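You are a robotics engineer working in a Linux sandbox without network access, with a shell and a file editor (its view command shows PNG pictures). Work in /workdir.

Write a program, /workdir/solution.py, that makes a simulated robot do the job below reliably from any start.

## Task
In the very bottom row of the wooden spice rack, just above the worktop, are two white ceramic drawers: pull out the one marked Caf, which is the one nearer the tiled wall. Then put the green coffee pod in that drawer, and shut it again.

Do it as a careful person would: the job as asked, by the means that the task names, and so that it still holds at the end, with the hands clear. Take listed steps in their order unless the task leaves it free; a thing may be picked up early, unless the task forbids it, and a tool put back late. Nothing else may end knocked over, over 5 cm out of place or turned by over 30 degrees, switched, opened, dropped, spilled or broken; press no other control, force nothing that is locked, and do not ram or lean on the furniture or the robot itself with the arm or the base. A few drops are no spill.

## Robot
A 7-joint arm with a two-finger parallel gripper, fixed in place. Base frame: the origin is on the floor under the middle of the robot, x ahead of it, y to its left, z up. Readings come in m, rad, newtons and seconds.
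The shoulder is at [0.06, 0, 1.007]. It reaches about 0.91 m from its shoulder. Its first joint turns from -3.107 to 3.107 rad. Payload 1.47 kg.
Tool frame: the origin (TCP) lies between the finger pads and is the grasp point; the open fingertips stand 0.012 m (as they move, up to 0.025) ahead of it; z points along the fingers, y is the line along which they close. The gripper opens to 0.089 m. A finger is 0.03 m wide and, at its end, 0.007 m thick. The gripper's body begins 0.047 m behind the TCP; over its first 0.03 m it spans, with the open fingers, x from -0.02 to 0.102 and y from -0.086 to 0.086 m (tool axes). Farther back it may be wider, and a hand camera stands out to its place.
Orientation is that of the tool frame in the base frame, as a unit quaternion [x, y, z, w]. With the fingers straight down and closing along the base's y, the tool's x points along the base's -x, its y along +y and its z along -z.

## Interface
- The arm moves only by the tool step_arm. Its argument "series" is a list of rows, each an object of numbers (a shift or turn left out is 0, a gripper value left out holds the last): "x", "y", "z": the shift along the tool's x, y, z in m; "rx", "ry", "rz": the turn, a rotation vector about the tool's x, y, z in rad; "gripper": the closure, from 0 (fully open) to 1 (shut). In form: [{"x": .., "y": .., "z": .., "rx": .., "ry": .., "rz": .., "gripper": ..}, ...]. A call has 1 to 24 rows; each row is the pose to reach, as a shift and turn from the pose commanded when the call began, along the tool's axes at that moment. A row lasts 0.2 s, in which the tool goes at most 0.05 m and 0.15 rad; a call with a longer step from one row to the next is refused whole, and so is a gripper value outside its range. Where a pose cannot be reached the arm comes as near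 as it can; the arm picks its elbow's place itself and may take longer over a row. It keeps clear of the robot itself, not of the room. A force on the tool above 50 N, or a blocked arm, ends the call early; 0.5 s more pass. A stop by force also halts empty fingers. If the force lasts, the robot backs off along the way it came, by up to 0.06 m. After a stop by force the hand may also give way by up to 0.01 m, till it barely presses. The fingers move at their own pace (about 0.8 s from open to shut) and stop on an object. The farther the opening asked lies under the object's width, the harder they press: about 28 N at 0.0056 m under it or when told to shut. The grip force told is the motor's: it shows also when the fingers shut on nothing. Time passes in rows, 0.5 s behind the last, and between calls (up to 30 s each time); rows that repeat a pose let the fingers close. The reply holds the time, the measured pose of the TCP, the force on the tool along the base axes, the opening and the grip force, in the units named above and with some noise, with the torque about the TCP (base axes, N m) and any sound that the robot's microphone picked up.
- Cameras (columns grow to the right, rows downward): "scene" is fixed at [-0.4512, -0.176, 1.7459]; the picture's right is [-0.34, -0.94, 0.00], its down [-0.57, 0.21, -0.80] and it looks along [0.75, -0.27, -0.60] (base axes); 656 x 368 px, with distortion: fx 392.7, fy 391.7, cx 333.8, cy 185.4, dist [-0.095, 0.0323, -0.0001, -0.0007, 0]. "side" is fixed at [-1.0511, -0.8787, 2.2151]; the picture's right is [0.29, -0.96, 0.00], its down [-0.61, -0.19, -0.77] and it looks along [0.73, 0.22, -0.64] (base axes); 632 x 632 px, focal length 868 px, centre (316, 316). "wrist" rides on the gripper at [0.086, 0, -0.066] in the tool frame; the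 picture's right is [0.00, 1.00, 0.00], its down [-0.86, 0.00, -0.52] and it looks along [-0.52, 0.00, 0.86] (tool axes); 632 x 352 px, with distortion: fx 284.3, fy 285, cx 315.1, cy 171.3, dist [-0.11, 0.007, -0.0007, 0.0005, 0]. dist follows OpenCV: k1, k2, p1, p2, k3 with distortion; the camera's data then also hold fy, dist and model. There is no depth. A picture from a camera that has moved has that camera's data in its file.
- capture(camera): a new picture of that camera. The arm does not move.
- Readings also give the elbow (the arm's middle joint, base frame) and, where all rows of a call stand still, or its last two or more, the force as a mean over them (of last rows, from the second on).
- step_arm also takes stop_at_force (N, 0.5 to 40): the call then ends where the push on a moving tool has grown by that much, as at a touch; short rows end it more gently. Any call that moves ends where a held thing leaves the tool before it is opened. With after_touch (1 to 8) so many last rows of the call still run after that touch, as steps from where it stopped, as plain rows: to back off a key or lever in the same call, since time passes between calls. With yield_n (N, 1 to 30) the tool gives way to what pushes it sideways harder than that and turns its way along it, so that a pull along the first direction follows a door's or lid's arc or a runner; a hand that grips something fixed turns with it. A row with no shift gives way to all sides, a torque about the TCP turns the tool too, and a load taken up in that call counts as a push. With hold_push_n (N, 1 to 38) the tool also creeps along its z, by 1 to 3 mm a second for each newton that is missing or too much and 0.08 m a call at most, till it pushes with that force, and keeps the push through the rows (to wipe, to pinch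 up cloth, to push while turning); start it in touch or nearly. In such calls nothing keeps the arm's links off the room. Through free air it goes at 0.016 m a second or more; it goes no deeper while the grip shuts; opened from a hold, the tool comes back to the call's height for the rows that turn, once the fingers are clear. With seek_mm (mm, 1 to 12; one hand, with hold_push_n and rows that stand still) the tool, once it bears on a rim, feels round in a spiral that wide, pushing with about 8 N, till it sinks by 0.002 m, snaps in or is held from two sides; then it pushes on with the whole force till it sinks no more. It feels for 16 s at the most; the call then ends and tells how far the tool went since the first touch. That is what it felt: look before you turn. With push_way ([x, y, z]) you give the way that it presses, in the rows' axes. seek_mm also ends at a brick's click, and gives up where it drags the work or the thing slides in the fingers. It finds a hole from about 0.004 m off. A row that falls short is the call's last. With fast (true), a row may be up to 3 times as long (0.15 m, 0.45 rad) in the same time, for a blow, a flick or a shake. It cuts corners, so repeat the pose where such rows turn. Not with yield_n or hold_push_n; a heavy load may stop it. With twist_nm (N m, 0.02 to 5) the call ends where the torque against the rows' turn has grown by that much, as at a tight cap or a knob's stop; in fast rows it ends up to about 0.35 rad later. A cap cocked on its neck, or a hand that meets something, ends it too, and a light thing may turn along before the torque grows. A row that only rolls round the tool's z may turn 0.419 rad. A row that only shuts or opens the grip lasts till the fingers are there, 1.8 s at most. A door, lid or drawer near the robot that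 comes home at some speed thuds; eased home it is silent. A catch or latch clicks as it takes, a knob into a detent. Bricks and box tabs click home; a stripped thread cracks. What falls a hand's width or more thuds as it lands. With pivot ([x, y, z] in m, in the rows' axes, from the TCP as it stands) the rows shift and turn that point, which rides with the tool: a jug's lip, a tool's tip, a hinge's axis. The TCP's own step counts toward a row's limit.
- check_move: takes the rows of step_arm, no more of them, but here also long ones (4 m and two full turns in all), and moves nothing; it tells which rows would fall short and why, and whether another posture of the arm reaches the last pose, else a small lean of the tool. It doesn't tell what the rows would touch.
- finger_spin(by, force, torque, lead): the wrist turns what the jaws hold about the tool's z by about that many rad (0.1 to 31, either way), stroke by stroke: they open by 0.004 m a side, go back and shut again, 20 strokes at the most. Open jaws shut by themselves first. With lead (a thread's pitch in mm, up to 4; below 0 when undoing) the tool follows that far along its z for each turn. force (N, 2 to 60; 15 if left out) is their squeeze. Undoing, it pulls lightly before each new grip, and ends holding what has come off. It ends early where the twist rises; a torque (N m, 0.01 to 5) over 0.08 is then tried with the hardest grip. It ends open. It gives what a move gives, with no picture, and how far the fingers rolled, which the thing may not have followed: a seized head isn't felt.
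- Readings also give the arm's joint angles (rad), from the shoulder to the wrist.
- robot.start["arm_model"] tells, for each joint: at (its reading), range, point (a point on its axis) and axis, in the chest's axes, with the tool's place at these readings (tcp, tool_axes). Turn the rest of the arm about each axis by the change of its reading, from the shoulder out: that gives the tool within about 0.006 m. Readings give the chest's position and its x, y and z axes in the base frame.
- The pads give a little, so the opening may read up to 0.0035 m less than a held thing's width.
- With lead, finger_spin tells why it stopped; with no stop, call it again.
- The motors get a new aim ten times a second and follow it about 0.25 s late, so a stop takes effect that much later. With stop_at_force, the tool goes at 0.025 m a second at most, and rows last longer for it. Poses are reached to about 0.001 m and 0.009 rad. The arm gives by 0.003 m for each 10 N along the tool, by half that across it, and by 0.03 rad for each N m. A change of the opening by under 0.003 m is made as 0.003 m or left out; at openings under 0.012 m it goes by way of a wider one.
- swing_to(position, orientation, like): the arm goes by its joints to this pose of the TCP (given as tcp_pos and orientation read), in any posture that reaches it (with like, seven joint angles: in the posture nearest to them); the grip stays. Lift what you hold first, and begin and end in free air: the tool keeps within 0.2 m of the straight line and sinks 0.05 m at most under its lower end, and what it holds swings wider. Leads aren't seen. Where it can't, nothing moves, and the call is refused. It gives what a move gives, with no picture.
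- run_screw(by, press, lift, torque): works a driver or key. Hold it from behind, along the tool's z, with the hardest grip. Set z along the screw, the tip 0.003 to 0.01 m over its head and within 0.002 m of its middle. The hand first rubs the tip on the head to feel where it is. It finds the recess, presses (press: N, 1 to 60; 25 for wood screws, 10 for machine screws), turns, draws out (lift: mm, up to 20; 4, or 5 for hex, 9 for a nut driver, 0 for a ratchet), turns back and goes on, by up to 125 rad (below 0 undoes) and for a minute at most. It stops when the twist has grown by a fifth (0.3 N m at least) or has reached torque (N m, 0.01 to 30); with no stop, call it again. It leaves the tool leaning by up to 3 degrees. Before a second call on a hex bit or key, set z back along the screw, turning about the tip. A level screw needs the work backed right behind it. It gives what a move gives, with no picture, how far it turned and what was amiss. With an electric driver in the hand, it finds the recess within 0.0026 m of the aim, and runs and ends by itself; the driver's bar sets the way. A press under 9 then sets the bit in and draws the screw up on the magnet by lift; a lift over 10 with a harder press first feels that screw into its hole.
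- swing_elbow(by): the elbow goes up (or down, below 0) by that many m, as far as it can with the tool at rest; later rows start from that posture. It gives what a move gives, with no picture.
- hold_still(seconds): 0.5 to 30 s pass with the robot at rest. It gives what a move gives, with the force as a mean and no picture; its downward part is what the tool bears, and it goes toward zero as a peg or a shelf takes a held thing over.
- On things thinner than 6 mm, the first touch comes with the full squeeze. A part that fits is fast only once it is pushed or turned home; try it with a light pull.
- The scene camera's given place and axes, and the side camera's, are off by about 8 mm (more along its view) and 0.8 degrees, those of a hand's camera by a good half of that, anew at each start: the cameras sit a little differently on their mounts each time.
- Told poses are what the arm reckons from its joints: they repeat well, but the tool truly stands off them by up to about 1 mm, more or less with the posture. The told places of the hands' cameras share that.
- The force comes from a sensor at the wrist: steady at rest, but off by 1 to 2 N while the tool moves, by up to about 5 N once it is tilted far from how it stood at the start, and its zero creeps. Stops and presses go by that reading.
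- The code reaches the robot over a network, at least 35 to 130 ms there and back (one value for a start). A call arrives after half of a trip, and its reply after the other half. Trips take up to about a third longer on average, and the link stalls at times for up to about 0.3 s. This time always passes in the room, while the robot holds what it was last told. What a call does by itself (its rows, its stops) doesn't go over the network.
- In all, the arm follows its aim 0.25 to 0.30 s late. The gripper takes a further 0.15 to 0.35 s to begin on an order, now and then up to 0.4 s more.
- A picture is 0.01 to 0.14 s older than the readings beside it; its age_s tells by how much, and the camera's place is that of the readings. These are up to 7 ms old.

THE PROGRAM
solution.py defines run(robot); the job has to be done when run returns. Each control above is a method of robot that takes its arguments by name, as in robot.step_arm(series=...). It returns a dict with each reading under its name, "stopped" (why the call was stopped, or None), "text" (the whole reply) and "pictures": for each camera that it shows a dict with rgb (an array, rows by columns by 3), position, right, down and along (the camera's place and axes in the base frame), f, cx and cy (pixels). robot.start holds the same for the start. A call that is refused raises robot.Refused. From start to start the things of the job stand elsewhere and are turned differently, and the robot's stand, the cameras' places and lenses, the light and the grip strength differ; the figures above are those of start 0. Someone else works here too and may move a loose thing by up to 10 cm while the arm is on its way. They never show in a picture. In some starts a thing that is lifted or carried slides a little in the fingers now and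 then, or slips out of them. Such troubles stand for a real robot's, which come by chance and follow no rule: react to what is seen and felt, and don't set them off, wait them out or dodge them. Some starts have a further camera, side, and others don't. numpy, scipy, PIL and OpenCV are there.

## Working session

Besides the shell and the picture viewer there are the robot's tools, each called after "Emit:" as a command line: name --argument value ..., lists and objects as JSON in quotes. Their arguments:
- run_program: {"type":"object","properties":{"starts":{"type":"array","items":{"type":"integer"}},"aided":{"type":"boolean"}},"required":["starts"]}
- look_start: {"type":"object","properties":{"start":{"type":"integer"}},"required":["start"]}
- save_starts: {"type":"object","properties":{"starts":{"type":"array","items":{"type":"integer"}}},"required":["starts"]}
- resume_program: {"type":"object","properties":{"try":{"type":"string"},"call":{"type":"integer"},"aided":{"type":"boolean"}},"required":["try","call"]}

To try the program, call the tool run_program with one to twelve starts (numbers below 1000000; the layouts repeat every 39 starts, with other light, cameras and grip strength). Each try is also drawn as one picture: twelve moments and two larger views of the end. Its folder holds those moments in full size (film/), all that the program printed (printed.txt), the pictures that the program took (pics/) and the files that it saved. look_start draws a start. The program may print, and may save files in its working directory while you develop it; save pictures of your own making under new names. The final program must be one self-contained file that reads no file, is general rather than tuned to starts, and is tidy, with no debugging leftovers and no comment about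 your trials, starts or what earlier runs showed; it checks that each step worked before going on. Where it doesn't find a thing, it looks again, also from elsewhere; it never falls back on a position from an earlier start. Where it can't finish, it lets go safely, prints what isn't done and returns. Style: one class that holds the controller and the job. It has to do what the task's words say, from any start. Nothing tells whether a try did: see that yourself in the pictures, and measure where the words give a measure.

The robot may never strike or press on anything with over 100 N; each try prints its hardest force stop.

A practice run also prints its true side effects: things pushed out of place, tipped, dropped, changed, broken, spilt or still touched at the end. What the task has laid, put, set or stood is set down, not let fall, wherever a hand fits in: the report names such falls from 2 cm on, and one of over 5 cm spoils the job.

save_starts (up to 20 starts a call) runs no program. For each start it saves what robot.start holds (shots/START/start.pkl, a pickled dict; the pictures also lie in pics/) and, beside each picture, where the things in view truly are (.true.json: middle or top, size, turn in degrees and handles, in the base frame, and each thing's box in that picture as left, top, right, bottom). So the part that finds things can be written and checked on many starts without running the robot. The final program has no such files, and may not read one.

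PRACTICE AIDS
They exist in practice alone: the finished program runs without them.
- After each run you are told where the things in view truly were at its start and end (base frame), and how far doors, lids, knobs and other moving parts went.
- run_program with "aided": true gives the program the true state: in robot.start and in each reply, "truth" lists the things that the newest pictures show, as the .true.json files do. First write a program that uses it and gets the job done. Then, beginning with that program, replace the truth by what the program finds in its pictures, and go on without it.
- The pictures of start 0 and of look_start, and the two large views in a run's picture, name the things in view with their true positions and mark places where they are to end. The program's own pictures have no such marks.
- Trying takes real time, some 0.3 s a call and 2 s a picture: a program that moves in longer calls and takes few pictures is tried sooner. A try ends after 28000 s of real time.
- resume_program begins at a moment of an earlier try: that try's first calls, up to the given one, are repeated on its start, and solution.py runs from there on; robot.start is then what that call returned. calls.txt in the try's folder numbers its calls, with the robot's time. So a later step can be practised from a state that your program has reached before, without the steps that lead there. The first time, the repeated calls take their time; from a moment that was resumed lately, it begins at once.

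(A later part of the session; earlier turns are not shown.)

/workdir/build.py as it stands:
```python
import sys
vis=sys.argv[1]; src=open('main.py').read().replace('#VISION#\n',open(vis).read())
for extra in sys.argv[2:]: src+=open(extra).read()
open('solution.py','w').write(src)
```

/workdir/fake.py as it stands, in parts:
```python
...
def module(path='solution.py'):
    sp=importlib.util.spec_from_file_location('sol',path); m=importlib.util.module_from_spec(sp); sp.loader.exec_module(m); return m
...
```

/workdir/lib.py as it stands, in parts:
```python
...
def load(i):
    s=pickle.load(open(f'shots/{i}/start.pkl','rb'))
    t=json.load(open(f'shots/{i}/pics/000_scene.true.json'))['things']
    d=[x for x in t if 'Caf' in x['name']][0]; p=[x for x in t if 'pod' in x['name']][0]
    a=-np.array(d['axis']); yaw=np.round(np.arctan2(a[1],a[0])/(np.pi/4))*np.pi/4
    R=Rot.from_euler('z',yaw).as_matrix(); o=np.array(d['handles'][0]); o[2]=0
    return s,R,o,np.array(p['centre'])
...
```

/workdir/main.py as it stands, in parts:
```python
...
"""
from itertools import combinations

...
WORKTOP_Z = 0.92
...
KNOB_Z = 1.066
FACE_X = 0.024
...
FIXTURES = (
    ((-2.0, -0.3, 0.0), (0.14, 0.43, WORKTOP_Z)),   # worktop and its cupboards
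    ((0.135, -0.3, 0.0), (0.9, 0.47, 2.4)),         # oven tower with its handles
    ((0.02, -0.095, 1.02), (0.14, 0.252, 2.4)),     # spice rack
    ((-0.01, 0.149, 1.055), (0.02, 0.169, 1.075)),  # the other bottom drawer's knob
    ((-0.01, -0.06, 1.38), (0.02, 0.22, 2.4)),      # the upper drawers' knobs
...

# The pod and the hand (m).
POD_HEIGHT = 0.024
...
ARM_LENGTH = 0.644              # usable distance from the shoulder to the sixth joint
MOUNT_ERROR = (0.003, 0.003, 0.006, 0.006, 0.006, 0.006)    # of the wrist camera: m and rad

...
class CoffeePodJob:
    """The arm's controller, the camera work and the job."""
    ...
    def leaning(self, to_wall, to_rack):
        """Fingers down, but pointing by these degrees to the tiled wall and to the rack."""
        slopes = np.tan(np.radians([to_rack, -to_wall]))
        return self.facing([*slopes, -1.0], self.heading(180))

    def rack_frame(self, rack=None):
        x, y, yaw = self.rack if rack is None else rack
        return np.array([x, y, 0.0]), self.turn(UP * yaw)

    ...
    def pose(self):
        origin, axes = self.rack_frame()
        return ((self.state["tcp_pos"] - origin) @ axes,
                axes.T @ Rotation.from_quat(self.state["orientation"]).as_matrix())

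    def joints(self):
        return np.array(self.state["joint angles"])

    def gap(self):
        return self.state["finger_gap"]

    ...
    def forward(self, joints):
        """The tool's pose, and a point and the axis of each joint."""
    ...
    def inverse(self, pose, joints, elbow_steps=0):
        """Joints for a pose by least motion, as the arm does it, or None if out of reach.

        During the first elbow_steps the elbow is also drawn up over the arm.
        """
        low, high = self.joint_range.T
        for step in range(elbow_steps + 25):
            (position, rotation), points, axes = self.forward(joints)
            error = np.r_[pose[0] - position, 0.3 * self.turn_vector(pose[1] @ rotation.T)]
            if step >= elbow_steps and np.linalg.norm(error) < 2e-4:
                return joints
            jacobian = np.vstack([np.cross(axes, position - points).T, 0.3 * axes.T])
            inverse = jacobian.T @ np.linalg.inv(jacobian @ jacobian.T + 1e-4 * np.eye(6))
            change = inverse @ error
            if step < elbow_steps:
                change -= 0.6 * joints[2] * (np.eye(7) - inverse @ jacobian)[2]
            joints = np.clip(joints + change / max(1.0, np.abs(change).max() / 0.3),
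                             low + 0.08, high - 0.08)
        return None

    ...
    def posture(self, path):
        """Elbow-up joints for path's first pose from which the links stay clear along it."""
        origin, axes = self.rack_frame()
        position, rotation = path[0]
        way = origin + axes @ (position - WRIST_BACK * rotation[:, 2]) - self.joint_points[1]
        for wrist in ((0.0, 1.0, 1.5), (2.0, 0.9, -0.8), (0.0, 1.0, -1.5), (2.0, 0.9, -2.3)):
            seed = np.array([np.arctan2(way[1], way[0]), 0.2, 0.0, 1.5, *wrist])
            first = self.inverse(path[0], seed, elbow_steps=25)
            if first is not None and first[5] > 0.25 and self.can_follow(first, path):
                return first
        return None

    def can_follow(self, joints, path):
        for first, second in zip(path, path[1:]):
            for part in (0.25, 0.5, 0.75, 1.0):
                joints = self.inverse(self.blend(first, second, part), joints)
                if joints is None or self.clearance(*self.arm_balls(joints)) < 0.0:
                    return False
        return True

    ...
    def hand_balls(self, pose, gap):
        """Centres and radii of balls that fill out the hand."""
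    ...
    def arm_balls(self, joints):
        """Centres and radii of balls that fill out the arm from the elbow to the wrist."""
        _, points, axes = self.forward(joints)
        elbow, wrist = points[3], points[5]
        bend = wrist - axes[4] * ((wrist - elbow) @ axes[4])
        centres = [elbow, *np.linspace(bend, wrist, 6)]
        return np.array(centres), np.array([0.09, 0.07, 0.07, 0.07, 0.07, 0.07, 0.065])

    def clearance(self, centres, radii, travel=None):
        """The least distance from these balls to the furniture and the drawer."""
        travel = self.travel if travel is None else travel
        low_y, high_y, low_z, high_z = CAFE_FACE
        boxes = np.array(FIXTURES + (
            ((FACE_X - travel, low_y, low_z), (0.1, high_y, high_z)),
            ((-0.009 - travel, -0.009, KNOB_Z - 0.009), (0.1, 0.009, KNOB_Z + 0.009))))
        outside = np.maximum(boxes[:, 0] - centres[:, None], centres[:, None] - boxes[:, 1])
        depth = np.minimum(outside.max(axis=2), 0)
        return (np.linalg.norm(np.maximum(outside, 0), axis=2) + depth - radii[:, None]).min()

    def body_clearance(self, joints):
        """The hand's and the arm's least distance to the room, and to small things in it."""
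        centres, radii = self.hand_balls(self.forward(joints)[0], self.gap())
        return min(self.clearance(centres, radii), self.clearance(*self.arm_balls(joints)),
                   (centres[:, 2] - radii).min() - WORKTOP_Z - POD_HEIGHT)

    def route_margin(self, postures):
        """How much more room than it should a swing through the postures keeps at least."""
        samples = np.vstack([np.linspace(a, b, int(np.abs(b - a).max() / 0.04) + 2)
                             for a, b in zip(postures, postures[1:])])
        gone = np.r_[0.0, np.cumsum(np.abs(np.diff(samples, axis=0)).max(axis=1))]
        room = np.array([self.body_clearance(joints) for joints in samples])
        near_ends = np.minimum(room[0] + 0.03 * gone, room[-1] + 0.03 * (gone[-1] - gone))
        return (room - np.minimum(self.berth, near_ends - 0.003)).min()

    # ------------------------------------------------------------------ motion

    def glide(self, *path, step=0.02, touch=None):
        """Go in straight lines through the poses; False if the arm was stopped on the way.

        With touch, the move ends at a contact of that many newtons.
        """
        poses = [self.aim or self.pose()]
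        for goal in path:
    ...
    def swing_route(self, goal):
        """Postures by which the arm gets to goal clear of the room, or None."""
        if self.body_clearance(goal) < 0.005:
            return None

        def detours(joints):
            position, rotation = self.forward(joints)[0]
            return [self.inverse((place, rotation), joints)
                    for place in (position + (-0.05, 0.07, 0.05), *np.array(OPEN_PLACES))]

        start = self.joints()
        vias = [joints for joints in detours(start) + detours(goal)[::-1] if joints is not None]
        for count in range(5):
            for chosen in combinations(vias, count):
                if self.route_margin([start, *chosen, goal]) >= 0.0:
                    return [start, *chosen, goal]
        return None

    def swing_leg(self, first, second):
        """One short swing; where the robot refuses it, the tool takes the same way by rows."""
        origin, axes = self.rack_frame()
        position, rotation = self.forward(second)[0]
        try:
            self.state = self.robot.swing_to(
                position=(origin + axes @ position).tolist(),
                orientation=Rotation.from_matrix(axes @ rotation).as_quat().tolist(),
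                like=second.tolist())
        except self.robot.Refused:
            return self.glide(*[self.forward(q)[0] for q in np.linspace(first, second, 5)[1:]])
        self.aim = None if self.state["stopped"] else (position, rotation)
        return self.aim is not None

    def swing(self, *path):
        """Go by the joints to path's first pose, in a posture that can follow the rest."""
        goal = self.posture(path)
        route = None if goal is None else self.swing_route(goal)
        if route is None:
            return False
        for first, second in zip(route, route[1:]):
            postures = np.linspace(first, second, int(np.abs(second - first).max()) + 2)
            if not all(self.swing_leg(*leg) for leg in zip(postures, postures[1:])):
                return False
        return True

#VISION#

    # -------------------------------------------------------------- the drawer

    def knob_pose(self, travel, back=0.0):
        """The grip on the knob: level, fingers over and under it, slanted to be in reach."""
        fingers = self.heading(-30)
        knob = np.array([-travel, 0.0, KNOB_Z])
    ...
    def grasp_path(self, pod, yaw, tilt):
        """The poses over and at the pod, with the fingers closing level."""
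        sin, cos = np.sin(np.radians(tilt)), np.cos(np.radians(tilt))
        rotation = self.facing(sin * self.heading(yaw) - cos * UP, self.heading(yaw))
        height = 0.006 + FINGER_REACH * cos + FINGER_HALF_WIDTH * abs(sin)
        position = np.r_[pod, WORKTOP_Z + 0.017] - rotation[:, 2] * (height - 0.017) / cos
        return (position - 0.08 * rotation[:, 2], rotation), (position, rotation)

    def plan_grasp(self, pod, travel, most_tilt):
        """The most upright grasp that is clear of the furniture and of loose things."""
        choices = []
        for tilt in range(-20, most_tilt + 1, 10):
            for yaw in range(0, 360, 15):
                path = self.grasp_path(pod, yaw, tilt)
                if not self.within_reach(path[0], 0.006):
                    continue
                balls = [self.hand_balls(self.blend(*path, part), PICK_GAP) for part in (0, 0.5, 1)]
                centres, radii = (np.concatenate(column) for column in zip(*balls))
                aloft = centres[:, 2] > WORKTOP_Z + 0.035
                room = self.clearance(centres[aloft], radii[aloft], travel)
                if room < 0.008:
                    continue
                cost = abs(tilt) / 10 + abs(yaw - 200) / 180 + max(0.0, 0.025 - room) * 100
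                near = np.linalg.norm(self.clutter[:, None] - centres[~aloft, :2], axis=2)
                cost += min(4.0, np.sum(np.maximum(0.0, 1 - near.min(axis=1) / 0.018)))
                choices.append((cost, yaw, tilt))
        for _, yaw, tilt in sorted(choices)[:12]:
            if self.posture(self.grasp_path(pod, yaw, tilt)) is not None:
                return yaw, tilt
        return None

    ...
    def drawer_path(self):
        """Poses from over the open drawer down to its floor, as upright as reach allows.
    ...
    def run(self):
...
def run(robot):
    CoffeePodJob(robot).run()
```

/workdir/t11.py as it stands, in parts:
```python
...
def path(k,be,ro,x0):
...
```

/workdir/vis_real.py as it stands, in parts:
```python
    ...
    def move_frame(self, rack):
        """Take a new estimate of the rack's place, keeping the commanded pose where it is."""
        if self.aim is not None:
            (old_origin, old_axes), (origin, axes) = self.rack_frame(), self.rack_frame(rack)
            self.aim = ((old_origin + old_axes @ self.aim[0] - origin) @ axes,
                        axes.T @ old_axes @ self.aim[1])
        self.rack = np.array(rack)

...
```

```bash
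cd /workdir && python3 - <<'E'
s=open('main.py').read()
s=s.replace('''MOUNT_ERROR =''','''ROBOT_BODY = (                  # upright posts in the base frame: x, y, half width, z from, z to
    (0.06, 0.0, 0.07, 0.0, 1.07),       # the arm's foot
    (-0.09, 0.195, 0.03, 0.0, 1.5),     # the mast
    (-0.11, 0.2, 0.1, 1.43, 1.63),      # the mast's head
)
MOUNT_ERROR =''')
s=s.replace('''# The pod and the hand (m).''','''# The pod and the robot (m).''')
s=s.replace('''        centres = [elbow, *np.linspace(bend, wrist, 6)]
        return np.array(centres), np.array([0.09, 0.07, 0.07, 0.07, 0.07, 0.07, 0.065])
''','''        housing = [elbow + axes[3] * offset for offset in (0.05, -0.025, -0.1)]
        return np.array([*housing, *np.linspace(bend, wrist, 6)]), np.array([0.07] * 8 + [0.065])
''')
s=s.replace('''"""The least distance from these balls to the furniture and the drawer."""''','''"""The least distance from these balls to the furniture, the drawer and the robot's body."""''')
s=s.replace('''        boxes = np.array(FIXTURES + (
            ((FACE_X - travel, low_y, low_z), (0.1, high_y, high_z)),
            ((-0.009 - travel, -0.009, KNOB_Z - 0.009), (0.1, 0.009, KNOB_Z + 0.009))))
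''','''        boxes = [*FIXTURES, ((FACE_X - travel, low_y, low_z), (0.1, high_y, high_z)),
                 ((-0.009 - travel, -0.009, KNOB_Z - 0.009), (0.1, 0.009, KNOB_Z + 0.009))]
        origin, axes = self.rack_frame()
        for *place, half, bottom, top in ROBOT_BODY:
            x, y = (place - origin[:2]) @ axes[:2, :2]
            boxes.append(((x - half, y - half, bottom), (x + half, y + half, top)))
        boxes = np.array(boxes)
''')
s=s.replace('''        """One short swing; where the robot refuses it, the tool takes the same way by rows."""''','''        """One short swing; where the robot refuses it, the tool takes the same way by rows."""''')
s=s.replace('''        goal = self.posture(path)
        route = None if goal is None else self.swing_route(goal)
        if route is None:
            return False
        for first, second in zip(route, route[1:]):
            postures = np.linspace(first, second, int(np.abs(second - first).max()) + 2)
            if not all(self.swing_leg(*leg) for leg in zip(postures, postures[1:])):
                return False
        return True
''','''        goal = self.posture(path)
        for _ in range(3):
            route = None if goal is None else self.swing_route(goal)
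            if route is None:
                return False
            postures = route[:1]
            for first, second in zip(route, route[1:]):
                postures += [*np.linspace(first, second, int(np.abs(second - first).max()) + 2)[1:]]
            for first, second in zip(postures, postures[1:]):
                if not self.swing_leg(first, second):
                    return False
                if np.abs(self.joints() - second).max() > 0.4:
                    break       # the robot chose another posture, so the route is planned anew
            else:
                return True
        return False
''')
open('main.py','w').write(s)
E
python3 build.py vis_real.py
cat > sim.py <<'E'
"""Kinematic run of the whole job with perfect vision."""
from lib import *
import importlib.util,sys,time,os; os.environ["FAKE"]="1"
from fake import module
m=module(os.environ.get('SOL','solution.py'))
class Fake:
    class Refused(Exception): pass
    def __init__(s,i,pod=None,shoulder=None,yaw=None):
        s.start,s.R,s.o,s.pod=load(i)
        if pod is None: pod=((s.pod-s.o)@s.R)[:2]
        s.q=np.array(s.start['joint angles'])
        if shoulder is not None:
            old=np.arctan2(s.R[1,0],s.R[0,0]); s.R=Rot.from_euler('z',yaw,degrees=True).as_matrix(); s.o=np.array([.06,0,0])-s.R@np.r_[shoulder,0]
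            s.q[0]+=np.radians(yaw)-old; s.start['joint angles']=list(s.q)
        s.pod=s.o+s.R@np.r_[pod,.932]
        s.j=m.CoffeePodJob(s); s.gap=.089; s.trav=0; s.held=None
        s.rack=np.r_[s.o[:2],np.arctan2(s.R[1,0],s.R[0,0])]; s.log=[]; s.n=0; s.mast=9; s.rad=0
        s.start.update(s.rd())
    def rd(s,stop=None):
        (p,R),P,A=s.j.forward(s.q)
        s.mast=min(s.mast,min(np.linalg.norm((P[3]+A[3]*t)[:2]-(-.09,.195)) for t in np.linspace(.05,-.1,7)))
        return {'tcp_pos':list(p),'orientation':list(Rot.from_matrix(R).as_quat()),'joint angles':list(s.q),'finger_gap':s.gap,'stopped':stop,'text':'','clock':0,'contact_force':[0,0,0]}
    def swing_to(s,position,orientation,like):
        p0=s.j.forward(s.q)[0][0]; s.rad+=np.abs(s.q-like).max(); s.q=np.array(like); s.n+=1
        if s.held=='pod': s.pod+=np.array(position)-p0
        return s.rd()
    def step_arm(s,series,**k):
        p0,R0=s.j.forward(s.q)[0]
        for r in series:
            if 'gripper' in r:
                s.gap=.089*(1-r['gripper']); s.held=None
                if s.gap<.01:
                    if np.linalg.norm(p0-s.pod)<.035: s.held='pod'; s.gap=.033
                    elif abs(p0[2]-1.065)<.005: s.held='knob'; s.gap=.015
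                continue
            pa=s.j.forward(s.q)[0][0]
            q=s.j.inverse((p0+R0@[r['x'],r['y'],r['z']],R0@Rot.from_rotvec([r['rx'],r['ry'],r['rz']]).as_matrix()),s.q)
            if q is None: s.log.append('short'); return s.rd('short')
            s.q=q; d=s.j.forward(q)[0][0]-pa
            if s.held=='pod': s.pod+=d
            if s.held=='knob':
                t=s.trav-d@s.R[:,0]; s.trav=float(np.clip(t,0,.085))
                if abs(t-s.trav)>1e-5 and 'stop_at_force' in k: return s.rd('force')
        return s.rd()
class Job(m.CoffeePodJob):
    def look(s,camera='wrist'): return None
    def find_rack(s): s.move_frame(s.robot.rack)
    def match_rack_near(s,*a): return 1,s.robot.rack
    def fit_rack(s,p): return 1
    def drawer_travel(s,p): return s.robot.trav
    def spot_pod(s,p,area=None,floor=.92):
        x=(s.robot.pod-s.robot.o)@s.robot.R
        return x[:2] if (x[2]>1)==(floor>1) else None
    def spot_clutter(s,*a): return np.zeros((0,2))
    def swing(s,*p):
        r=super().swing(*p)
        if not r: s.robot.log.append(f'{sys._getframe(1).f_code.co_name}{p[0][0].round(2)}'+('P' if s.posture(p) is None else 'R'))
        return r
def one(i,**k):
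    f=Fake(i,**k); t=time.time(); j=Job(f); j.run()
    print(i,k,'done',j.done,'swings',f.n,'rad %.0f'%f.rad,'mast %.3f'%f.mast,'z %.3f'%j.drawer_path()[-1][0][2],'cpu %.0f'%(time.time()-t),f.log,flush=True)
if __name__=='__main__':
    for i in (map(int,sys.argv[1:]) if sys.argv[1:] else range(30)): one(i)
E
python3 - <<'E'
from sim import *
f=Fake(8); q=np.array([-1.46,-.6,-.116,2,-.12,1.25,.52]); print(f.j.forward(q)[2][3])
E
(python3 sim.py $(seq 0 14) > a.txt & python3 sim.py $(seq 15 29) > b.txt; wait; cat a.txt b.txt)
```

```text
[0.9978 0.0145 0.0654]
0 {} done 3 swings 24 rad 17 mast 0.187 z 1.086 cpu 1 []
1 {} done 3 swings 28 rad 19 mast 0.145 z 1.076 cpu 1 ['survey_rack[-0.26  0.2   1.25]R', 'find_pod[-0.26  0.2   1.25]R', 'find_pod[-0.38  0.32  1.2 ]R', 'find_pod[-0.18  0.3   1.2 ]R']
2 {} done 3 swings 22 rad 16 mast 0.140 z 1.076 cpu 1 []
Stopped because the bottom drawers were not recognised from near. Not done: pulling out the drawer, putting the pod in it, shutting the drawer.
3 {} done 0 swings 0 rad 0 mast 0.184 z 1.076 cpu 5 ['survey_rack[-0.17  0.11  1.21]R', 'survey_rack[-0.18  0.15  1.17]R', 'survey_rack[-0.22  0.17  1.22]R']
4 {} done 3 swings 22 rad 16 mast 0.181 z 1.076 cpu 1 []
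5 {} done 3 swings 24 rad 18 mast 0.165 z 1.076 cpu 3 ['survey_rack[-0.17  0.11  1.21]R']
6 {} done 3 swings 21 rad 16 mast 0.182 z 1.076 cpu 1 ['survey_rack[-0.17  0.11  1.21]R']
7 {} done 3 swings 22 rad 17 mast 0.164 z 1.076 cpu 1 []
8 {} done 3 swings 30 rad 22 mast 0.168 z 1.076 cpu 1 []
Stopped because the pod lies where the hand cannot take it. Not done: pulling out the drawer, putting the pod in it, shutting the drawer.
9 {} done 0 swings 15 rad 7 mast 0.182 z 1.076 cpu 5 []
Stopped because the bottom drawers were not recognised from near. Not done: pulling out the drawer, putting the pod in it, shutting the drawer.
10 {} done 0 swings 0 rad 0 mast 0.206 z 1.076 cpu 4 ['survey_rack[-0.17  0.11  1.21]R', 'survey_rack[-0.18  0.15  1.17]R', 'survey_rack[-0.22  0.17  1.22]R']
11 {} done 3 swings 27 rad 18 mast 0.142 z 1.076 cpu 4 ['survey_rack[-0.17  0.11  1.21]R', 'survey_rack[-0.18  0.15  1.17]R', 'survey_rack[-0.26  0.2   1.25]R', 'find_pod[-0.26  0.2   1.25]R', 'find_pod[-0.38  0.32  1.2 ]R', 'find_pod[-0.18  0.3   1.2 ]R']
12 {} done 3 swings 26 rad 18 mast 0.191 z 1.077 cpu 3 ['survey_rack[-0.17  0.11  1.21]R']
13 {} done 3 swings 28 rad 19 mast 0.145 z 1.076 cpu 1 ['survey_rack[-0.26  0.2   1.25]R', 'find_pod[-0.26  0.2   1.25]R', 'find_pod[-0.38  0.32  1.2 ]R', 'find_pod[-0.18  0.3   1.2 ]R']
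14 {} done 3 swings 26 rad 18 mast 0.137 z 1.080 cpu 1 []
15 {} done 3 swings 23 rad 17 mast 0.182 z 1.076 cpu 1 []
Stopped because the bottom drawers were not recognised from near. Not done: pulling out the drawer, putting the pod in it, shutting the drawer.
16 {} done 0 swings 0 rad 0 mast 0.186 z 1.076 cpu 5 ['survey_rack[-0.17  0.11  1.21]R', 'survey_rack[-0.18  0.15  1.17]R', 'survey_rack[-0.22  0.17  1.22]R']
17 {} done 3 swings 24 rad 16 mast 0.195 z 1.078 cpu 1 []
18 {} done 3 swings 24 rad 17 mast 0.182 z 1.076 cpu 1 []
Stopped because the bottom drawers were not recognised from near. Not done: pulling out the drawer, putting the pod in it, shutting the drawer.
19 {} done 0 swings 0 rad 0 mast 0.217 z 1.076 cpu 4 ['survey_rack[-0.17  0.11  1.21]R', 'survey_rack[-0.18  0.15  1.17]R', 'survey_rack[-0.22  0.17  1.22]R']
20 {} done 3 swings 24 rad 16 mast 0.164 z 1.076 cpu 1 ['survey_rack[-0.17  0.11  1.21]R']
21 {} done 3 swings 24 rad 17 mast 0.169 z 1.076 cpu 1 []
Stopped because the bottom drawers were not recognised from near. Not done: pulling out the drawer, putting the pod in it, shutting the drawer.
22 {} done 0 swings 0 rad 0 mast 0.244 z 1.076 cpu 2 ['survey_rack[-0.17  0.11  1.21]R', 'survey_rack[-0.18  0.15  1.17]R', 'survey_rack[-0.22  0.17  1.22]R']
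23 {} done 3 swings 27 rad 19 mast 0.142 z 1.076 cpu 5 ['survey_rack[-0.17  0.11  1.21]R', 'survey_rack[-0.18  0.15  1.17]R', 'survey_rack[-0.26  0.2   1.25]R', 'find_pod[-0.26  0.2   1.25]R', 'find_pod[-0.38  0.32  1.2 ]R', 'find_pod[-0.18  0.3   1.2 ]R']
24 {} done 3 swings 35 rad 26 mast 0.142 z 1.094 cpu 6 ['pod_in_drawer[-0.07  0.07  1.19]R', 'find_pod[-0.26  0.2   1.25]R', 'find_pod[-0.38  0.32  1.2 ]R', 'find_pod[-0.18  0.3   1.2 ]R']
25 {} done 3 swings 26 rad 19 mast 0.182 z 1.076 cpu 1 ['survey_rack[-0.17  0.11  1.21]R']
26 {} done 3 swings 23 rad 17 mast 0.182 z 1.076 cpu 1 ['survey_rack[-0.17  0.11  1.21]R']
27 {} done 3 swings 24 rad 17 mast 0.182 z 1.076 cpu 1 []
28 {} done 3 swings 26 rad 18 mast 0.142 z 1.076 cpu 4 ['survey_rack[-0.17  0.11  1.21]R', 'survey_rack[-0.18  0.15  1.17]R', 'survey_rack[-0.26  0.2   1.25]R', 'find_pod[-0.26  0.2   1.25]R', 'find_pod[-0.38  0.32  1.2 ]R', 'find_pod[-0.18  0.3   1.2 ]R']
29 {} done 3 swings 33 rad 23 mast 0.142 z 1.076 cpu 4 ['survey_rack[-0.17  0.11  1.21]R', 'survey_rack[-0.18  0.15  1.17]R', 'survey_rack[-0.26  0.2   1.25]R', 'find_pod[-0.26  0.2   1.25]R', 'find_pod[-0.38  0.32  1.2 ]R', 'find_pod[-0.18  0.3   1.2 ]R', 'find_pod[-0.26  0.2   1.25]R', 'find_pod[-0.38  0.32  1.2 ]R', 'find_pod[-0.18  0.3   1.2 ]R']
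```

```bash
cd /workdir && python3 - <<'E'
s=open('main.py').read()
s=s.replace('''"""The least distance from these balls to the furniture, the drawer and the robot's body."""''','''"""The least distance from these balls to the furniture and the drawer."""''')
s=s.replace('''        boxes = [*FIXTURES, ((FACE_X - travel, low_y, low_z), (0.1, high_y, high_z)),
                 ((-0.009 - travel, -0.009, KNOB_Z - 0.009), (0.1, 0.009, KNOB_Z + 0.009))]
        origin, axes = self.rack_frame()
        for *place, half, bottom, top in ROBOT_BODY:
            x, y = (place - origin[:2]) @ axes[:2, :2]
            boxes.append(((x - half, y - half, bottom), (x + half, y + half, top)))
        boxes = np.array(boxes)
''','''        boxes = np.array(FIXTURES + (
            ((FACE_X - travel, low_y, low_z), (0.1, high_y, high_z)),
            ((-0.009 - travel, -0.009, KNOB_Z - 0.009), (0.1, 0.009, KNOB_Z + 0.009))))
''')
s=s.replace('''ROBOT_BODY = (                  # upright posts in the base frame: x, y, half width, z from, z to
    (0.06, 0.0, 0.07, 0.0, 1.07),       # the arm's foot
    (-0.09, 0.195, 0.03, 0.0, 1.5),     # the mast
    (-0.11, 0.2, 0.1, 1.43, 1.63),      # the mast's head
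)
''','''ROBOT_BODY = (                  # upright cylinders in the base frame: x, y, radius, z from, z to
    (0.06, 0.0, 0.07, 0.0, 1.07),       # the arm's foot
    (-0.09, 0.195, 0.04, 0.0, 1.5),     # the mast
    (-0.11, 0.2, 0.1, 1.46, 1.6),       # the mast's head
)
''')
old=s[s.index('    def body_clearance'):s.index('    # ------------------------------------------------------------------ motion')]
new='''    def body_clearance(self, joints):
        """The least distances of the hand and the arm to the room and to the robot's body."""
        hand = self.hand_balls(self.forward(joints)[0], self.gap())
        centres, radii = map(np.concatenate, zip(hand, self.arm_balls(joints)))
        over_loose_things = (hand[0][:, 2] - hand[1]).min() - WORKTOP_Z - POD_HEIGHT
        origin, axes = self.rack_frame()
        x, y, z = (origin + centres @ axes.T).T[..., None]
        post_x, post_y, radius, bottom, top = np.transpose(ROBOT_BODY)
        to_posts = np.hypot(np.maximum(np.hypot(x - post_x, y - post_y) - radius, 0),
                            np.clip(z, bottom, top) - z) - radii[:, None]
        return np.array([min(self.clearance(centres, radii), over_loose_things), to_posts.min()])

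    def route_is_clear(self, postures):
        """Whether a swing through the postures keeps its berth, or near its ends their room."""
        samples = np.vstack([np.linspace(a, b, int(np.abs(b - a).max() / 0.04) + 2)
                             for a, b in zip(postures, postures[1:])])
        gone = np.r_[0.0, np.cumsum(np.abs(np.diff(samples, axis=0)).max(axis=1))][:, None]
        room = np.array([self.body_clearance(joints) for joints in samples])
        near_ends = np.minimum(room[0] + 0.03 * gone, room[-1] + 0.03 * (gone[-1] - gone))
        return np.all(room >= np.minimum((self.berth, 0.005), near_ends - 0.003))

'''
s=s.replace(old,new)
s=s.replace("if self.body_clearance(goal) < 0.005:","if self.body_clearance(goal).min() < 0.005:")
s=s.replace("if self.route_margin([start, *chosen, goal]) >= 0.0:","if self.route_is_clear([start, *chosen, goal]):")
open('main.py','w').write(s)
E
python3 build.py vis_real.py
python3 - <<'E'
from sim import *
f=Fake(8); j=f.j; j.rack=f.rack
for q1,q2,ok in ((-1.05,-.7,1),(-1.05,-.8,0),(-1.46,-.45,1),(-1.46,-.6,0),(-.5,-.7,1),(-.5,-.8,0),(1.2,-.8,1),(-1.2,-.5,1)):
    print(q1,q2,ok,j.body_clearance(np.array([q1,q2,-0.116,1.7-0.48*q2,-0.12,1.249,0.524])))
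for q in ([-1.37,-0.76,-0.19,2.26,0.55,1.29,0.15],[-1.26,-0.68,-0.09,2.11,0.17,1.3,0.29],[-1.16,-0.76,0.01,1.95,-0.21,1.31,0.42],[-1.47,-0.69,-0.21,2.03,0.2,1.16,-0.02],[-0.4,-0.85,-0.18,2.12,-0.02,1.17,0.32]): print(j.body_clearance(np.array(q)))
E
(python3 sim.py $(seq 0 14) > a.txt & python3 sim.py $(seq 15 29) > b.txt; wait; cat a.txt b.txt)
```

```text
-1.05 -0.7 1 [ 0.1464 -0.0298]
-1.05 -0.8 0 [ 0.1687 -0.057 ]
-1.46 -0.45 1 [0.2231 0.0116]
-1.46 -0.6 0 [ 0.227  -0.0284]
-0.5 -0.7 1 [ 0.0687 -0.0118]
-0.5 -0.8 0 [ 0.0914 -0.0314]
1.2 -0.8 1 [0.2562 0.1158]
-1.2 -0.5 1 [0.1284 0.0263]
[ 0.17  -0.067]
[ 0.1557 -0.0262]
[ 0.1757 -0.0339]
[ 0.2397 -0.0592]
[ 0.0919 -0.0217]
0 {} done 3 swings 24 rad 17 mast 0.187 z 1.086 cpu 1 []
1 {} done 3 swings 29 rad 20 mast 0.120 z 1.076 cpu 1 []
2 {} done 3 swings 22 rad 16 mast 0.140 z 1.076 cpu 1 []
3 {} done 3 swings 30 rad 20 mast 0.120 z 1.076 cpu 1 []
4 {} done 3 swings 22 rad 16 mast 0.152 z 1.076 cpu 0 []
5 {} done 3 swings 29 rad 21 mast 0.165 z 1.076 cpu 1 []
6 {} done 3 swings 21 rad 16 mast 0.152 z 1.076 cpu 1 ['survey_rack[-0.17  0.11  1.21]R']
7 {} done 3 swings 22 rad 16 mast 0.113 z 1.076 cpu 1 []
8 {} done 3 swings 30 rad 22 mast 0.140 z 1.076 cpu 1 []
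Stopped because the pod could not be brought to the drawer. Not done: putting the pod in it, shutting the drawer.
9 {} done 1 swings 21 rad 11 mast 0.182 z 1.076 cpu 1 ['pick[-0.31  0.38  1.03]R', 'pick[-0.31  0.38  1.03]R', 'pick[-0.31  0.38  1.03]R', 'pick[-0.31  0.38  1.03]R', 'pick[-0.31  0.38  1.03]R', 'pick[-0.31  0.38  1.03]R', 'pick[-0.31  0.38  1.03]R', 'pick[-0.31  0.38  1.03]R']
10 {} done 3 swings 27 rad 19 mast 0.120 z 1.076 cpu 1 []
11 {} done 3 swings 29 rad 20 mast 0.120 z 1.076 cpu 1 []
12 {} done 3 swings 31 rad 22 mast 0.191 z 1.077 cpu 1 []
13 {} done 3 swings 29 rad 19 mast 0.120 z 1.076 cpu 1 []
14 {} done 3 swings 26 rad 18 mast 0.137 z 1.080 cpu 1 []
15 {} done 3 swings 23 rad 18 mast 0.152 z 1.076 cpu 1 []
16 {} done 3 swings 30 rad 21 mast 0.120 z 1.076 cpu 1 []
17 {} done 3 swings 24 rad 16 mast 0.195 z 1.078 cpu 1 []
18 {} done 3 swings 24 rad 18 mast 0.152 z 1.076 cpu 1 []
19 {} done 3 swings 29 rad 20 mast 0.120 z 1.076 cpu 1 []
20 {} done 3 swings 24 rad 16 mast 0.164 z 1.076 cpu 1 ['survey_rack[-0.17  0.11  1.21]R']
21 {} done 3 swings 24 rad 18 mast 0.139 z 1.076 cpu 1 []
22 {} done 3 swings 29 rad 20 mast 0.120 z 1.076 cpu 1 []
23 {} done 3 swings 29 rad 20 mast 0.120 z 1.076 cpu 1 []
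24 {} done 3 swings 32 rad 24 mast 0.130 z 1.094 cpu 1 []
25 {} done 3 swings 26 rad 19 mast 0.148 z 1.076 cpu 1 ['survey_rack[-0.17  0.11  1.21]R']
26 {} done 3 swings 23 rad 17 mast 0.152 z 1.076 cpu 1 ['survey_rack[-0.17  0.11  1.21]R']
27 {} done 3 swings 24 rad 17 mast 0.152 z 1.076 cpu 1 []
28 {} done 3 swings 28 rad 20 mast 0.120 z 1.076 cpu 1 []
29 {} done 3 swings 35 rad 23 mast 0.120 z 1.076 cpu 1 []
```

```bash
cd /workdir && python3 - <<'E'
from sim import *
f=Fake(9); j=Job(f); j.rack=f.rack; j.travel=.085; j.berth=.03; f.gap=.06; j.state=f.rd()
pod=np.array([-.311,.38]); g=j.plan_grasp(pod,.085,20); print(g); q=j.posture(j.grasp_path(pod,*g)); print(q,j.body_clearance(q))
o,A=j.rack_frame(); print(o+j.arm_balls(q)[0]@A.T)
for yaw in range(0,360,45):
    q=j.posture(j.grasp_path(pod,yaw,0)); print(yaw,q, None if q is None else j.body_clearance(q))
E
```

```text
(195, 0)
[-0.8991 -0.6984 -0.      2.4569 -0.0001  1.3831  1.1952] [ 0.0662 -0.008 ]
[[ 0.0068  0.1471  1.2651]
 [-0.0519  0.1004  1.2651]
 [-0.1106  0.0537  1.2651]
 [-0.0233  0.1047  1.3413]
 [ 0.0186  0.052   1.3285]
 [ 0.0605 -0.0007  1.3157]
 [ 0.1023 -0.0533  1.3029]
 [ 0.1442 -0.106   1.2901]
 [ 0.1861 -0.1587  1.2773]]
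0 [-0.9056 -0.6981  0.005   2.4567  0.0032  1.3829 -1.688 ] [ 0.0662 -0.0083]
45 [-0.9045 -0.6982  0.0042  2.4568  0.0027  1.383  -2.4728] [ 0.0662 -0.0083]
90 None None
135 [-0.899  -0.6985  0.0001  2.4569 -0.      1.3831  2.2425] [ 0.0662 -0.008 ]
180 [-0.8991 -0.6985 -0.      2.4569 -0.0001  1.3831  1.457 ] [ 0.0662 -0.008 ]
225 [-0.899  -0.6983 -0.0001  2.4568 -0.0001  1.383   0.6715] [ 0.0662 -0.008 ]
270 [-0.8978 -0.6982 -0.001   2.4568 -0.0007  1.3829 -0.1132] [ 0.0662 -0.0079]
315 [-0.8954 -0.6981 -0.0027  2.4567 -0.0018  1.3829 -0.8973] [ 0.0662 -0.0077]
```

```bash
cd /workdir && python3 - <<'E'
s=open('main.py').read()
s=s.replace("from itertools import combinations","from itertools import combinations, product")
s=s.replace('''        During the first elbow_steps the elbow is also drawn up over the arm.
        """
        low, high = self.joint_range.T
''','''        During the first elbow_steps the third joint, which leans the elbow aside, is kept.
        """
        (low, high), lean = self.joint_range.T, joints[2]
''')
s=s.replace("change -= 0.6 * joints[2] * (np.eye(7) - inverse @ jacobian)[2]","change += 0.6 * (lean - joints[2]) * (np.eye(7) - inverse @ jacobian)[2]")
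old=s[s.index("        for wrist in ((0.0, 1.0, 1.5)"):s.index("    def can_follow")]
new='''        wrists = ((0.0, 1.0, 1.5), (2.0, 0.9, -0.8), (0.0, 1.0, -1.5), (2.0, 0.9, -2.3))
        for lean, wrist in product((0.0, 0.6, -0.6), wrists):
            seed = np.array([np.arctan2(way[1], way[0]), 0.2, lean, 1.5, *wrist])
            first = self.inverse(path[0], seed, elbow_steps=25)
            if (first is not None and first[5] > 0.25 and self.body_clearance(first).min() > 0.005
                    and self.can_follow(first, path)):
                return first
        return None

'''
s=s.replace(old,new)
s=s.replace('''        if self.body_clearance(goal).min() < 0.005:
            return None

        def detours''','''        def detours''')
s=s.replace("sorted(choices)[:12]","sorted(choices)[:30]")
open('main.py','w').write(s)
E
python3 build.py vis_real.py
cat > sweep.py <<'E'
from sim import *
import io,contextlib
rng=np.random.default_rng(int(sys.argv[1])); n=int(sys.argv[2]); bad=0
stands=[((-.212,.75),0),((-.362,.6),0),((-.262,.7),0),((-.279,.657),45),((-.272,.64),90),((-.23,.657),45),((-.322,.69),90),((-.312,.7),0),((-.28,.707),45),((-.465,.657),135),((-.33,.658),45)]
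for k in range(n):
    sh,yaw=stands[rng.integers(len(stands))]
    if len(sys.argv)>3: sh=(rng.uniform(-.47,-.2),rng.uniform(.6,.75)); yaw=int(rng.choice([0,45,90,135]))
    while True:
        pod=np.array([rng.uniform(-.58,0.0),rng.uniform(-.06,.395)])
        if not(pod[0]<-.2 and pod[1]<.03): break
    b=io.StringIO()
    with contextlib.redirect_stdout(b): one(int(rng.integers(30)),pod=pod.round(3),shoulder=np.round(sh,3),yaw=yaw)
    t=b.getvalue()
    if 'done 3' not in t or 'pick' in t or 'slide' in t or 'short' in t or 'put_in' in t: bad+=1; print(t.replace('\n',' ').replace('array','')[:400].replace('Not done: pulling out the drawer, putting the pod in it, shutting the drawer.',''),flush=True)
print('bad',bad,'of',n)
E
(python3 sweep.py 1 150 > a.txt & python3 sweep.py 2 150 x > b.txt; wait; cat a.txt b.txt)
```

```text
Stopped because the bottom drawers were not recognised from near.  26 {'pod': ([-0.213,  0.309]), 'shoulder': ([-0.465,  0.657]), 'yaw': 135} done 0 swings 0 rad 0 mast 0.319 z 1.094 cpu 1 ['survey_rack[-0.17  0.11  1.21]R', 'survey_rack[-0.18  0.15  1.17]R', 'survey_rack[-0.22  0.17  1.22]R'] 
Stopped because the bottom drawers were not recognised from near.  25 {'pod': ([-0.229,  0.307]), 'shoulder': ([-0.262,  0.7  ]), 'yaw': 0} done 0 swings 0 rad 0 mast 0.255 z 1.076 cpu 1 ['survey_rack[-0.17  0.11  1.21]R', 'survey_rack[-0.18  0.15  1.17]R', 'survey_rack[-0.22  0.17  1.22]R'] 
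bad 2 of 150
Stopped because the pod could not be brought to the drawer. Not done: putting the pod in it, shutting the drawer. 13 {'pod': ([-0.354,  0.107]), 'shoulder': ([-0.454,  0.747]), 'yaw': 45} done 1 swings 54 rad 32 mast 0.234 z 1.102 cpu 4 ['put_in_drawer[-0.04  0.05  1.2 ]P', 'put_in_drawer[-0.04  0.05  1.2 ]P', 'put_in_drawer[-0.04  0.05  1.2 ]P', 'put_in_drawer[-0.04  0.05  1.2 ]P', 'put_in_drawer
Stopped because the pod could not be brought to the drawer. Not done: putting the pod in it, shutting the drawer. 25 {'pod': ([-0.061,  0.02 ]), 'shoulder': ([-0.466,  0.734]), 'yaw': 0} done 1 swings 62 rad 38 mast 0.232 z 1.102 cpu 3 ['put_in_drawer[-0.04  0.05  1.2 ]P', 'put_in_drawer[-0.04  0.05  1.2 ]P', 'put_in_drawer[-0.04  0.05  1.2 ]P', 'put_in_drawer[-0.04  0.05  1.2 ]P', 'put_in_drawer[
Stopped because the pod could not be brought to the drawer. Not done: putting the pod in it, shutting the drawer. 7 {'pod': ([-0.479,  0.319]), 'shoulder': ([-0.469,  0.741]), 'yaw': 0} done 1 swings 54 rad 32 mast 0.187 z 1.102 cpu 3 ['put_in_drawer[-0.04  0.05  1.2 ]P', 'put_in_drawer[-0.04  0.05  1.2 ]P', 'put_in_drawer[-0.04  0.05  1.2 ]P', 'put_in_drawer[-0.04  0.05  1.2 ]P', 'put_in_drawer[-
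Stopped because the bottom drawers could not be measured.  6 {'pod': ([-0.461,  0.363]), 'shoulder': ([-0.311,  0.627]), 'yaw': 0} done 0 swings 3 rad 2 mast 0.180 z 1.076 cpu 5 ['survey_rack[-0.17  0.11  1.21]R', 'survey_rack[-0.1   0.06  1.07]R', 'survey_rack[-0.26  0.2   1.25]R', 'run[-0.24  0.2   1.2 ]R'] 
bad 4 of 150
```

```bash
cd /workdir && python3 - <<'E'
from sim import *
np.set_printoptions(precision=3)
for i,k in ((26,dict(shoulder=(-.465,.657),yaw=135)),(25,dict(shoulder=(-.262,.7),yaw=0)),(6,dict(shoulder=(-.311,.627),yaw=0)),(6,{}),(25,{})):
    f=Fake(i,**k); j=Job(f); j.rack=f.rack
    v=(np.array([-0.17, 0.11, 1.21]), j.leaning(35, 30)); g=j.posture([v]); s=j.joints()
    print(i,k,'start',s,j.pose()[0],j.body_clearance(s),'goal',g,j.body_clearance(g))
    print('  direct',np.array([j.body_clearance(q) for q in np.linspace(s,g,12)]).T)
    for e in (s,g):
        p,R=j.forward(e)[0]
        for pl in (p+(-.05,.07,.05),*np.array(m.OPEN_PLACES)):
            q=j.inverse((pl,R),e); print('   via',pl,q,None if q is None else j.body_clearance(q))
E
```

```text
26 {'shoulder': (-0.465, 0.657), 'yaw': 135} start [ 3.002 -0.529 -0.595  1.241 -0.398  2.311 -2.513] [-0.263  0.493  1.319] [0.266 0.004] goal [1.237 0.005 0.    1.661 0.23  0.767 1.774] [0.146 0.066]
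  direct [[ 0.266  0.279  0.255  0.219  0.186  0.17   0.112  0.071  0.065  0.052  0.107  0.146]
 [ 0.004 -0.008 -0.017 -0.023 -0.027 -0.02  -0.015  0.002  0.024  0.049  0.069  0.066]]
   via [-0.313  0.563  1.369] [ 2.948 -0.446 -0.405  0.998 -0.309  2.536 -2.388] [ 0.292 -0.022]
   via [-0.28  0.32  1.27] None None
   via [-0.28  0.2   1.22] None None
   via [-0.22  0.18  1.26] [ 1.217 -0.25  -0.019  1.782  0.23   0.906  1.766] [0.197 0.082]
   via [-0.28  0.32  1.27] [ 1.213 -0.726 -0.015  2.1    0.2    1.059  1.809] [0.273 0.083]
   via [-0.28  0.2   1.22] [ 1.177 -0.408 -0.08   2.025  0.298  0.849  1.617] [0.235 0.11 ]
25 {'shoulder': (-0.262, 0.7), 'yaw': 0} start [-0.314 -0.051  0.021  0.997  0.002  2.197 -2.646] [0.069 0.601 1.319] [0.085 0.112] goal [-1.553 -0.005  0.     1.63   0.531  0.97   1.266] [0.146 0.143]
  direct [[ 0.085  0.043  0.022 -0.038 -0.022 -0.041 -0.007 -0.06  -0.035  0.014  0.084  0.146]
 [ 0.112  0.115  0.118  0.122  0.126  0.131  0.135  0.14   0.144  0.148  0.151  0.143]]
   via [0.019 0.671 1.369] [-0.232 -0.002  0.127  0.68   0.002  2.464 -2.457] [0.169 0.122]
   via [-0.28  0.32  1.27] None None
   via [-0.28  0.2   1.22] None None
   via [-0.22  0.18  1.26] [-1.614 -0.195 -0.064  1.68   0.541  1.154  1.225] [0.197 0.075]
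   via [-0.28  0.32  1.27] [-1.675 -0.579 -0.188  1.94   0.501  1.346  1.139] [ 0.273 -0.034]
   via [-0.28  0.2   1.22] [-1.683 -0.253 -0.134  1.83   0.598  1.152  1.047] [0.235 0.045]
6 {'shoulder': (-0.311, 0.627), 'yaw': 0} start [ 0.445 -0.405 -0.471  1.257 -0.23   2.236 -2.492] [-0.072  0.516  1.319] [0.156 0.11 ] goal [-1.426 -0.242  0.     1.891  0.465  0.888  1.391] [0.146 0.086]
  direct [[ 0.156  0.116  0.08   0.08   0.06   0.047  0.041 -0.011 -0.002  0.034  0.092  0.146]
 [ 0.11   0.099  0.091  0.083  0.073  0.067  0.066  0.068  0.073  0.081  0.09   0.086]]
   via [-0.122  0.586  1.369] [ 0.443 -0.346 -0.298  0.996 -0.162  2.471 -2.321] [0.222 0.098]
   via [-0.28  0.32  1.27] [ 0.409 -0.848 -0.661  1.371 -0.715  2.362 -2.974] [0.196 0.135]
   via [-0.28  0.2   1.22] None None
   via [-0.22  0.18  1.26] [-1.466 -0.446 -0.07   1.916  0.445  1.095  1.374] [0.197 0.017]
   via [-0.28  0.32  1.27] [-1.515 -0.853 -0.172  2.105  0.376  1.343  1.353] [ 0.273 -0.07 ]
   via [-0.28  0.2   1.22] [-1.509 -0.536 -0.167  2.075  0.473  1.091  1.212] [ 0.235 -0.02 ]
6 {} start [ 1.23  -0.405 -0.471  1.257 -0.23   2.236 -2.492] [-0.041  0.546  1.319] [0.131 0.152] goal [-0.724 -0.152  0.     1.793  0.513  0.934  1.302] [0.146 0.122]
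  direct [[ 0.131  0.11   0.056  0.046  0.033  0.014  0.03  -0.027 -0.006  0.018  0.083  0.146]
 [ 0.152  0.137  0.123  0.111  0.101  0.096  0.094  0.097  0.098  0.103  0.111  0.122]]
   via [-0.091  0.616  1.369] [ 1.228 -0.346 -0.298  0.996 -0.162  2.471 -2.321] [0.206 0.135]
   via [-0.28  0.32  1.27] None None
   via [-0.28  0.2   1.22] None None
   via [-0.22  0.18  1.26] [-0.774 -0.343 -0.074  1.822  0.504  1.135  1.273] [0.197 0.065]
   via [-0.28  0.32  1.27] [-0.829 -0.73  -0.196  2.032  0.441  1.36   1.22 ] [ 0.273 -0.033]
   via [-0.28  0.2   1.22] [-0.827 -0.411 -0.162  1.97   0.544  1.134  1.101] [0.235 0.057]
25 {} start [ 0.471 -0.051  0.021  0.997  0.002  2.197 -2.646] [0.002 0.559 1.319] [0.097 0.097] goal [-0.607 -0.132  0.     1.785  0.445  0.87   1.427] [0.146 0.128]
  direct [[ 0.097  0.081  0.017  0.027  0.015  0.014  0.007 -0.016 -0.009  0.038  0.097  0.146]
 [ 0.097  0.102  0.106  0.111  0.113  0.114  0.115  0.117  0.119  0.122  0.125  0.128]]
   via [-0.048  0.629  1.369] [ 0.553 -0.002  0.127  0.68   0.002  2.464 -2.457] [0.179 0.091]
   via [-0.28  0.32  1.27] None None
   via [-0.28  0.2   1.22] None None
   via [-0.22  0.18  1.26] [-0.649 -0.346 -0.058  1.839  0.438  1.057  1.404] [0.197 0.067]
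   via [-0.28  0.32  1.27] [-0.694 -0.772 -0.144  2.078  0.384  1.271  1.38 ] [ 0.273 -0.031]
   via [-0.28  0.2   1.22] [-0.697 -0.442 -0.143  2.012  0.484  1.044  1.237] [0.235 0.055]
```

```bash
cd /workdir && python3 - <<'E'
s=open('main.py').read()
old=s[s.index("        start = self.joints()\n        vias"):s.index("        for count in range(5):")]
new='''        start = self.joints()
        turned = [np.r_[goal[0], start[1:]], np.r_[goal[0], start[1:6], goal[6]]]
        vias = [joints for joints in detours(start) + turned + detours(goal)[::-1]
                if joints is not None and self.body_clearance(joints).min() > 0.005]
'''
s=s.replace(old,new)
open('main.py','w').write(s)
E
python3 build.py vis_real.py
(python3 sim.py > a.txt & python3 sweep.py 1 150 > b.txt; wait; awk '{printf "%s:%s/%s/%s%s ", $1,$4,$6,$8,$15}' a.txt; echo; cat b.txt)
```

```text
0:3/24/17[] 1:3/30/21[] 2:3/22/16[] 3:3/31/22[] 4:3/22/16[] 5:3/29/21[] 6:3/25/21[] 7:3/22/16[] 8:3/30/22[] 9:3/26/19[] 10:3/28/20[] 11:3/30/21[] 12:3/31/22[] 13:3/30/20[] 14:3/26/18[] 15:3/23/18[] 16:3/31/22[] 17:3/24/16[] 18:3/24/18[] 19:3/30/21[] 20:3/24/17['survey_rack[-0.17 21:3/24/18[] 22:3/30/22[] 23:3/30/21[] 24:3/32/24[] 25:3/32/23[] 26:3/23/17['survey_rack[-0.17 27:3/24/17[] 28:3/29/21[] 29:3/38/27[] 
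bad 0 of 150
```

```bash
cd /workdir && grep -h "^##" runs/014_start24/log.txt | cut -c1-110 | tr '\n' ';'; echo; echo; grep -h "^##" runs/014_start8/log.txt | cut -c1-110| tr '\n' ';'
```

```text
## match_rack_near (np.float64(0.9080966564076567), array([0.2   , 0.7852, 2.3562])) travel 0.0000 cpu 0.1;## find_rack None travel 0.0000 cpu 1.4;## match_rack_near (np.float64(0.9453305716771891), array([0.205 , 0.8102, 2.4347])) travel 0.0000 cpu 0.4;## fit_rack 0.9295774647887324 travel 0.0000 cpu 0.0;## fit_rack 0.9517241379310345 travel 0.0000 cpu 0.1;## fit_rack 0.9345794392523364 travel 0.0000 cpu 0.1;## survey_rack None travel 0.0000 cpu 0.7;## spot_pod None travel 0.0000 cpu 0.0;## spot_pod [-0.4259  0.3444] travel 0.0000 cpu 0.0;## find_pod [-0.4259  0.3444] travel 0.0000 cpu 0.2;## plan_grasp (195, 0) travel 0.0000 cpu 0.1;## drawer_travel -0.0009999999999999922 travel 0.0000 cpu 0.1;## measure_travel None travel 0.0000 cpu 0.1;## drawer_travel 0.08450000000000009 travel 0.0847 cpu 0.1;## measure_travel None travel 0.0845 cpu 0.1;## plan_grasp (195, 0) travel 0.0850 cpu 0.1;## spot_pod [-0.431  0.347] travel 0.0850 cpu 0.1;## spot_pod [-0.5002  0.3346] travel 0.0850 cpu 0.0;## pick None travel 0.0850 cpu 0.3;## spot_pod None travel 0.0850 cpu 0.0;## spot_pod [-0.4981  0.3302] travel 0.0850 cpu 0.0;## find_pod [-0.4981  0.3302] travel 0.0850 cpu 0.2;## plan_grasp (195, 0) travel 0.0850 cpu 0.1;## plan_grasp (195, 0) travel 0.0850 cpu 0.1;## spot_pod [-0.5025  0.3333] travel 0.0850 cpu 0.0;## spot_pod [-0.5014  0.3334] travel 0.0850 cpu 0.0;## pick (195, 0) travel 0.0850 cpu 0.2;## put_in_drawer False travel 0.0850 cpu 0.1;## spot_pod None travel 0.0850 cpu 0.0;## pod_in_drawer False travel 0.0850 cpu 0.0;## spot_pod None travel 0.0850 cpu 0.0;## spot_pod [-0.5011  0.3368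] travel 0.0850 cpu 0.0;## find_pod [-0.5011  0.3368] travel 0.0850 cpu 0.2;## plan_grasp (195, 0) travel 0.0850 cpu 0.1;## plan_grasp (195, 0) travel 0.0850 cpu 0.1;## spot_pod [-0.5055  0.3399] travel 0.0850 cpu 0.0;## spot_pod [-0.5044  0.3401] travel 0.0850 cpu 0.0;## pick (195, 0) travel 0.0850 cpu 0.2;## put_in_drawer True travel 0.0850 cpu 0.1;## spot_pod None travel 0.0850 cpu 0.0;## pod_in_drawer False travel 0.0850 cpu 0.0;## spot_pod None travel 0.0850 cpu 0.0;## spot_pod None travel 0.0850 cpu 0.0;## spot_pod None travel 0.0850 cpu 0.0;## spot_pod None travel 0.0850 cpu 0.0;## spot_pod None travel 0.0850 cpu 0.0;## find_pod None travel 0.0850 cpu 0.4;## drawer_travel 0.08450000000000009 travel 0.0850 cpu 0.1;## measure_travel None travel 0.0845 cpu 0.1;## drawer_travel -0.0004999999999999918 travel 0.0000 cpu 0.1;## measure_travel None travel 0.0000 cpu 0.1;

## match_rack_near (np.float64(0.8865875615681021), array([ 0.355 , -0.6951, -0.0262])) travel 0.0000 cpu 0.0;## find_rack None travel 0.0000 cpu 1.1;## match_rack_near (np.float64(0.9533150412749469), array([ 0.325 , -0.7001,  0.    ])) travel 0.0000 cpu 0.4;## fit_rack 0.975 travel 0.0000 cpu 0.0;## fit_rack 0.961038961038961 travel 0.0000 cpu 0.1;## fit_rack 0.9699570815450643 travel 0.0000 cpu 0.1;## survey_rack None travel 0.0000 cpu 0.7;## spot_pod [-0.0856  0.0304] travel 0.0000 cpu 0.0;## find_pod [-0.0856  0.0304] travel 0.0000 cpu 0.1;## plan_grasp None travel 0.0000 cpu 0.0;## plan_grasp (150, -10) travel 0.0000 cpu 0.1;## spot_pod [-0.086   0.0301] travel 0.0000 cpu 0.0;## spot_pod [-0.0845  0.0284] travel 0.0000 cpu 0.0;## pick None travel 0.0000 cpu 0.2;## spot_pod [-0.0901  0.0339] travel 0.0000 cpu 0.0;## find_pod [-0.0901  0.0339] travel 0.0000 cpu 0.1;## plan_grasp None travel 0.0000 cpu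 0.0;## plan_grasp (150, -10) travel 0.0000 cpu 0.1;## spot_pod [-0.0899  0.0333] travel 0.0000 cpu 0.0;## spot_pod [-0.0884  0.0314] travel 0.0000 cpu 0.0;## pick (150, -10) travel 0.0000 cpu 0.2;## spot_pod [-0.231   0.2236] travel 0.0000 cpu 0.0;## find_pod [-0.231   0.2236] travel 0.0000 cpu 0.1;## plan_grasp (195, 0) travel 0.0000 cpu 0.1;## drawer_travel -0.0014999999999999927 travel 0.0000 cpu 0.1;## measure_travel None travel 0.0000 cpu 0.1;## drawer_travel 0.08400000000000009 travel 0.0844 cpu 0.1;## measure_travel None travel 0.0840 cpu 0.1;## plan_grasp (195, 0) travel 0.0850 cpu 0.1;## spot_pod [-0.2312  0.2247] travel 0.0850 cpu 0.0;## spot_pod [-0.2288  0.2258] travel 0.0850 cpu 0.0;## pick (195, 0) travel 0.0850 cpu 0.3;## put_in_drawer True travel 0.0850 cpu 0.1;## spot_pod [ 0.0066 -0.0401] travel 0.0850 cpu 0.0;## pod_in_drawer True travel 0.0850 cpu 0.0;## drawer_travel 0.08400000000000009 travel 0.0850 cpu 0.1;## measure_travel None travel 0.0840 cpu 0.1;## drawer_travel -0.0009999999999999922 travel 0.0000 cpu 0.1;## measure_travel None travel 0.0000 cpu 0.1;
```

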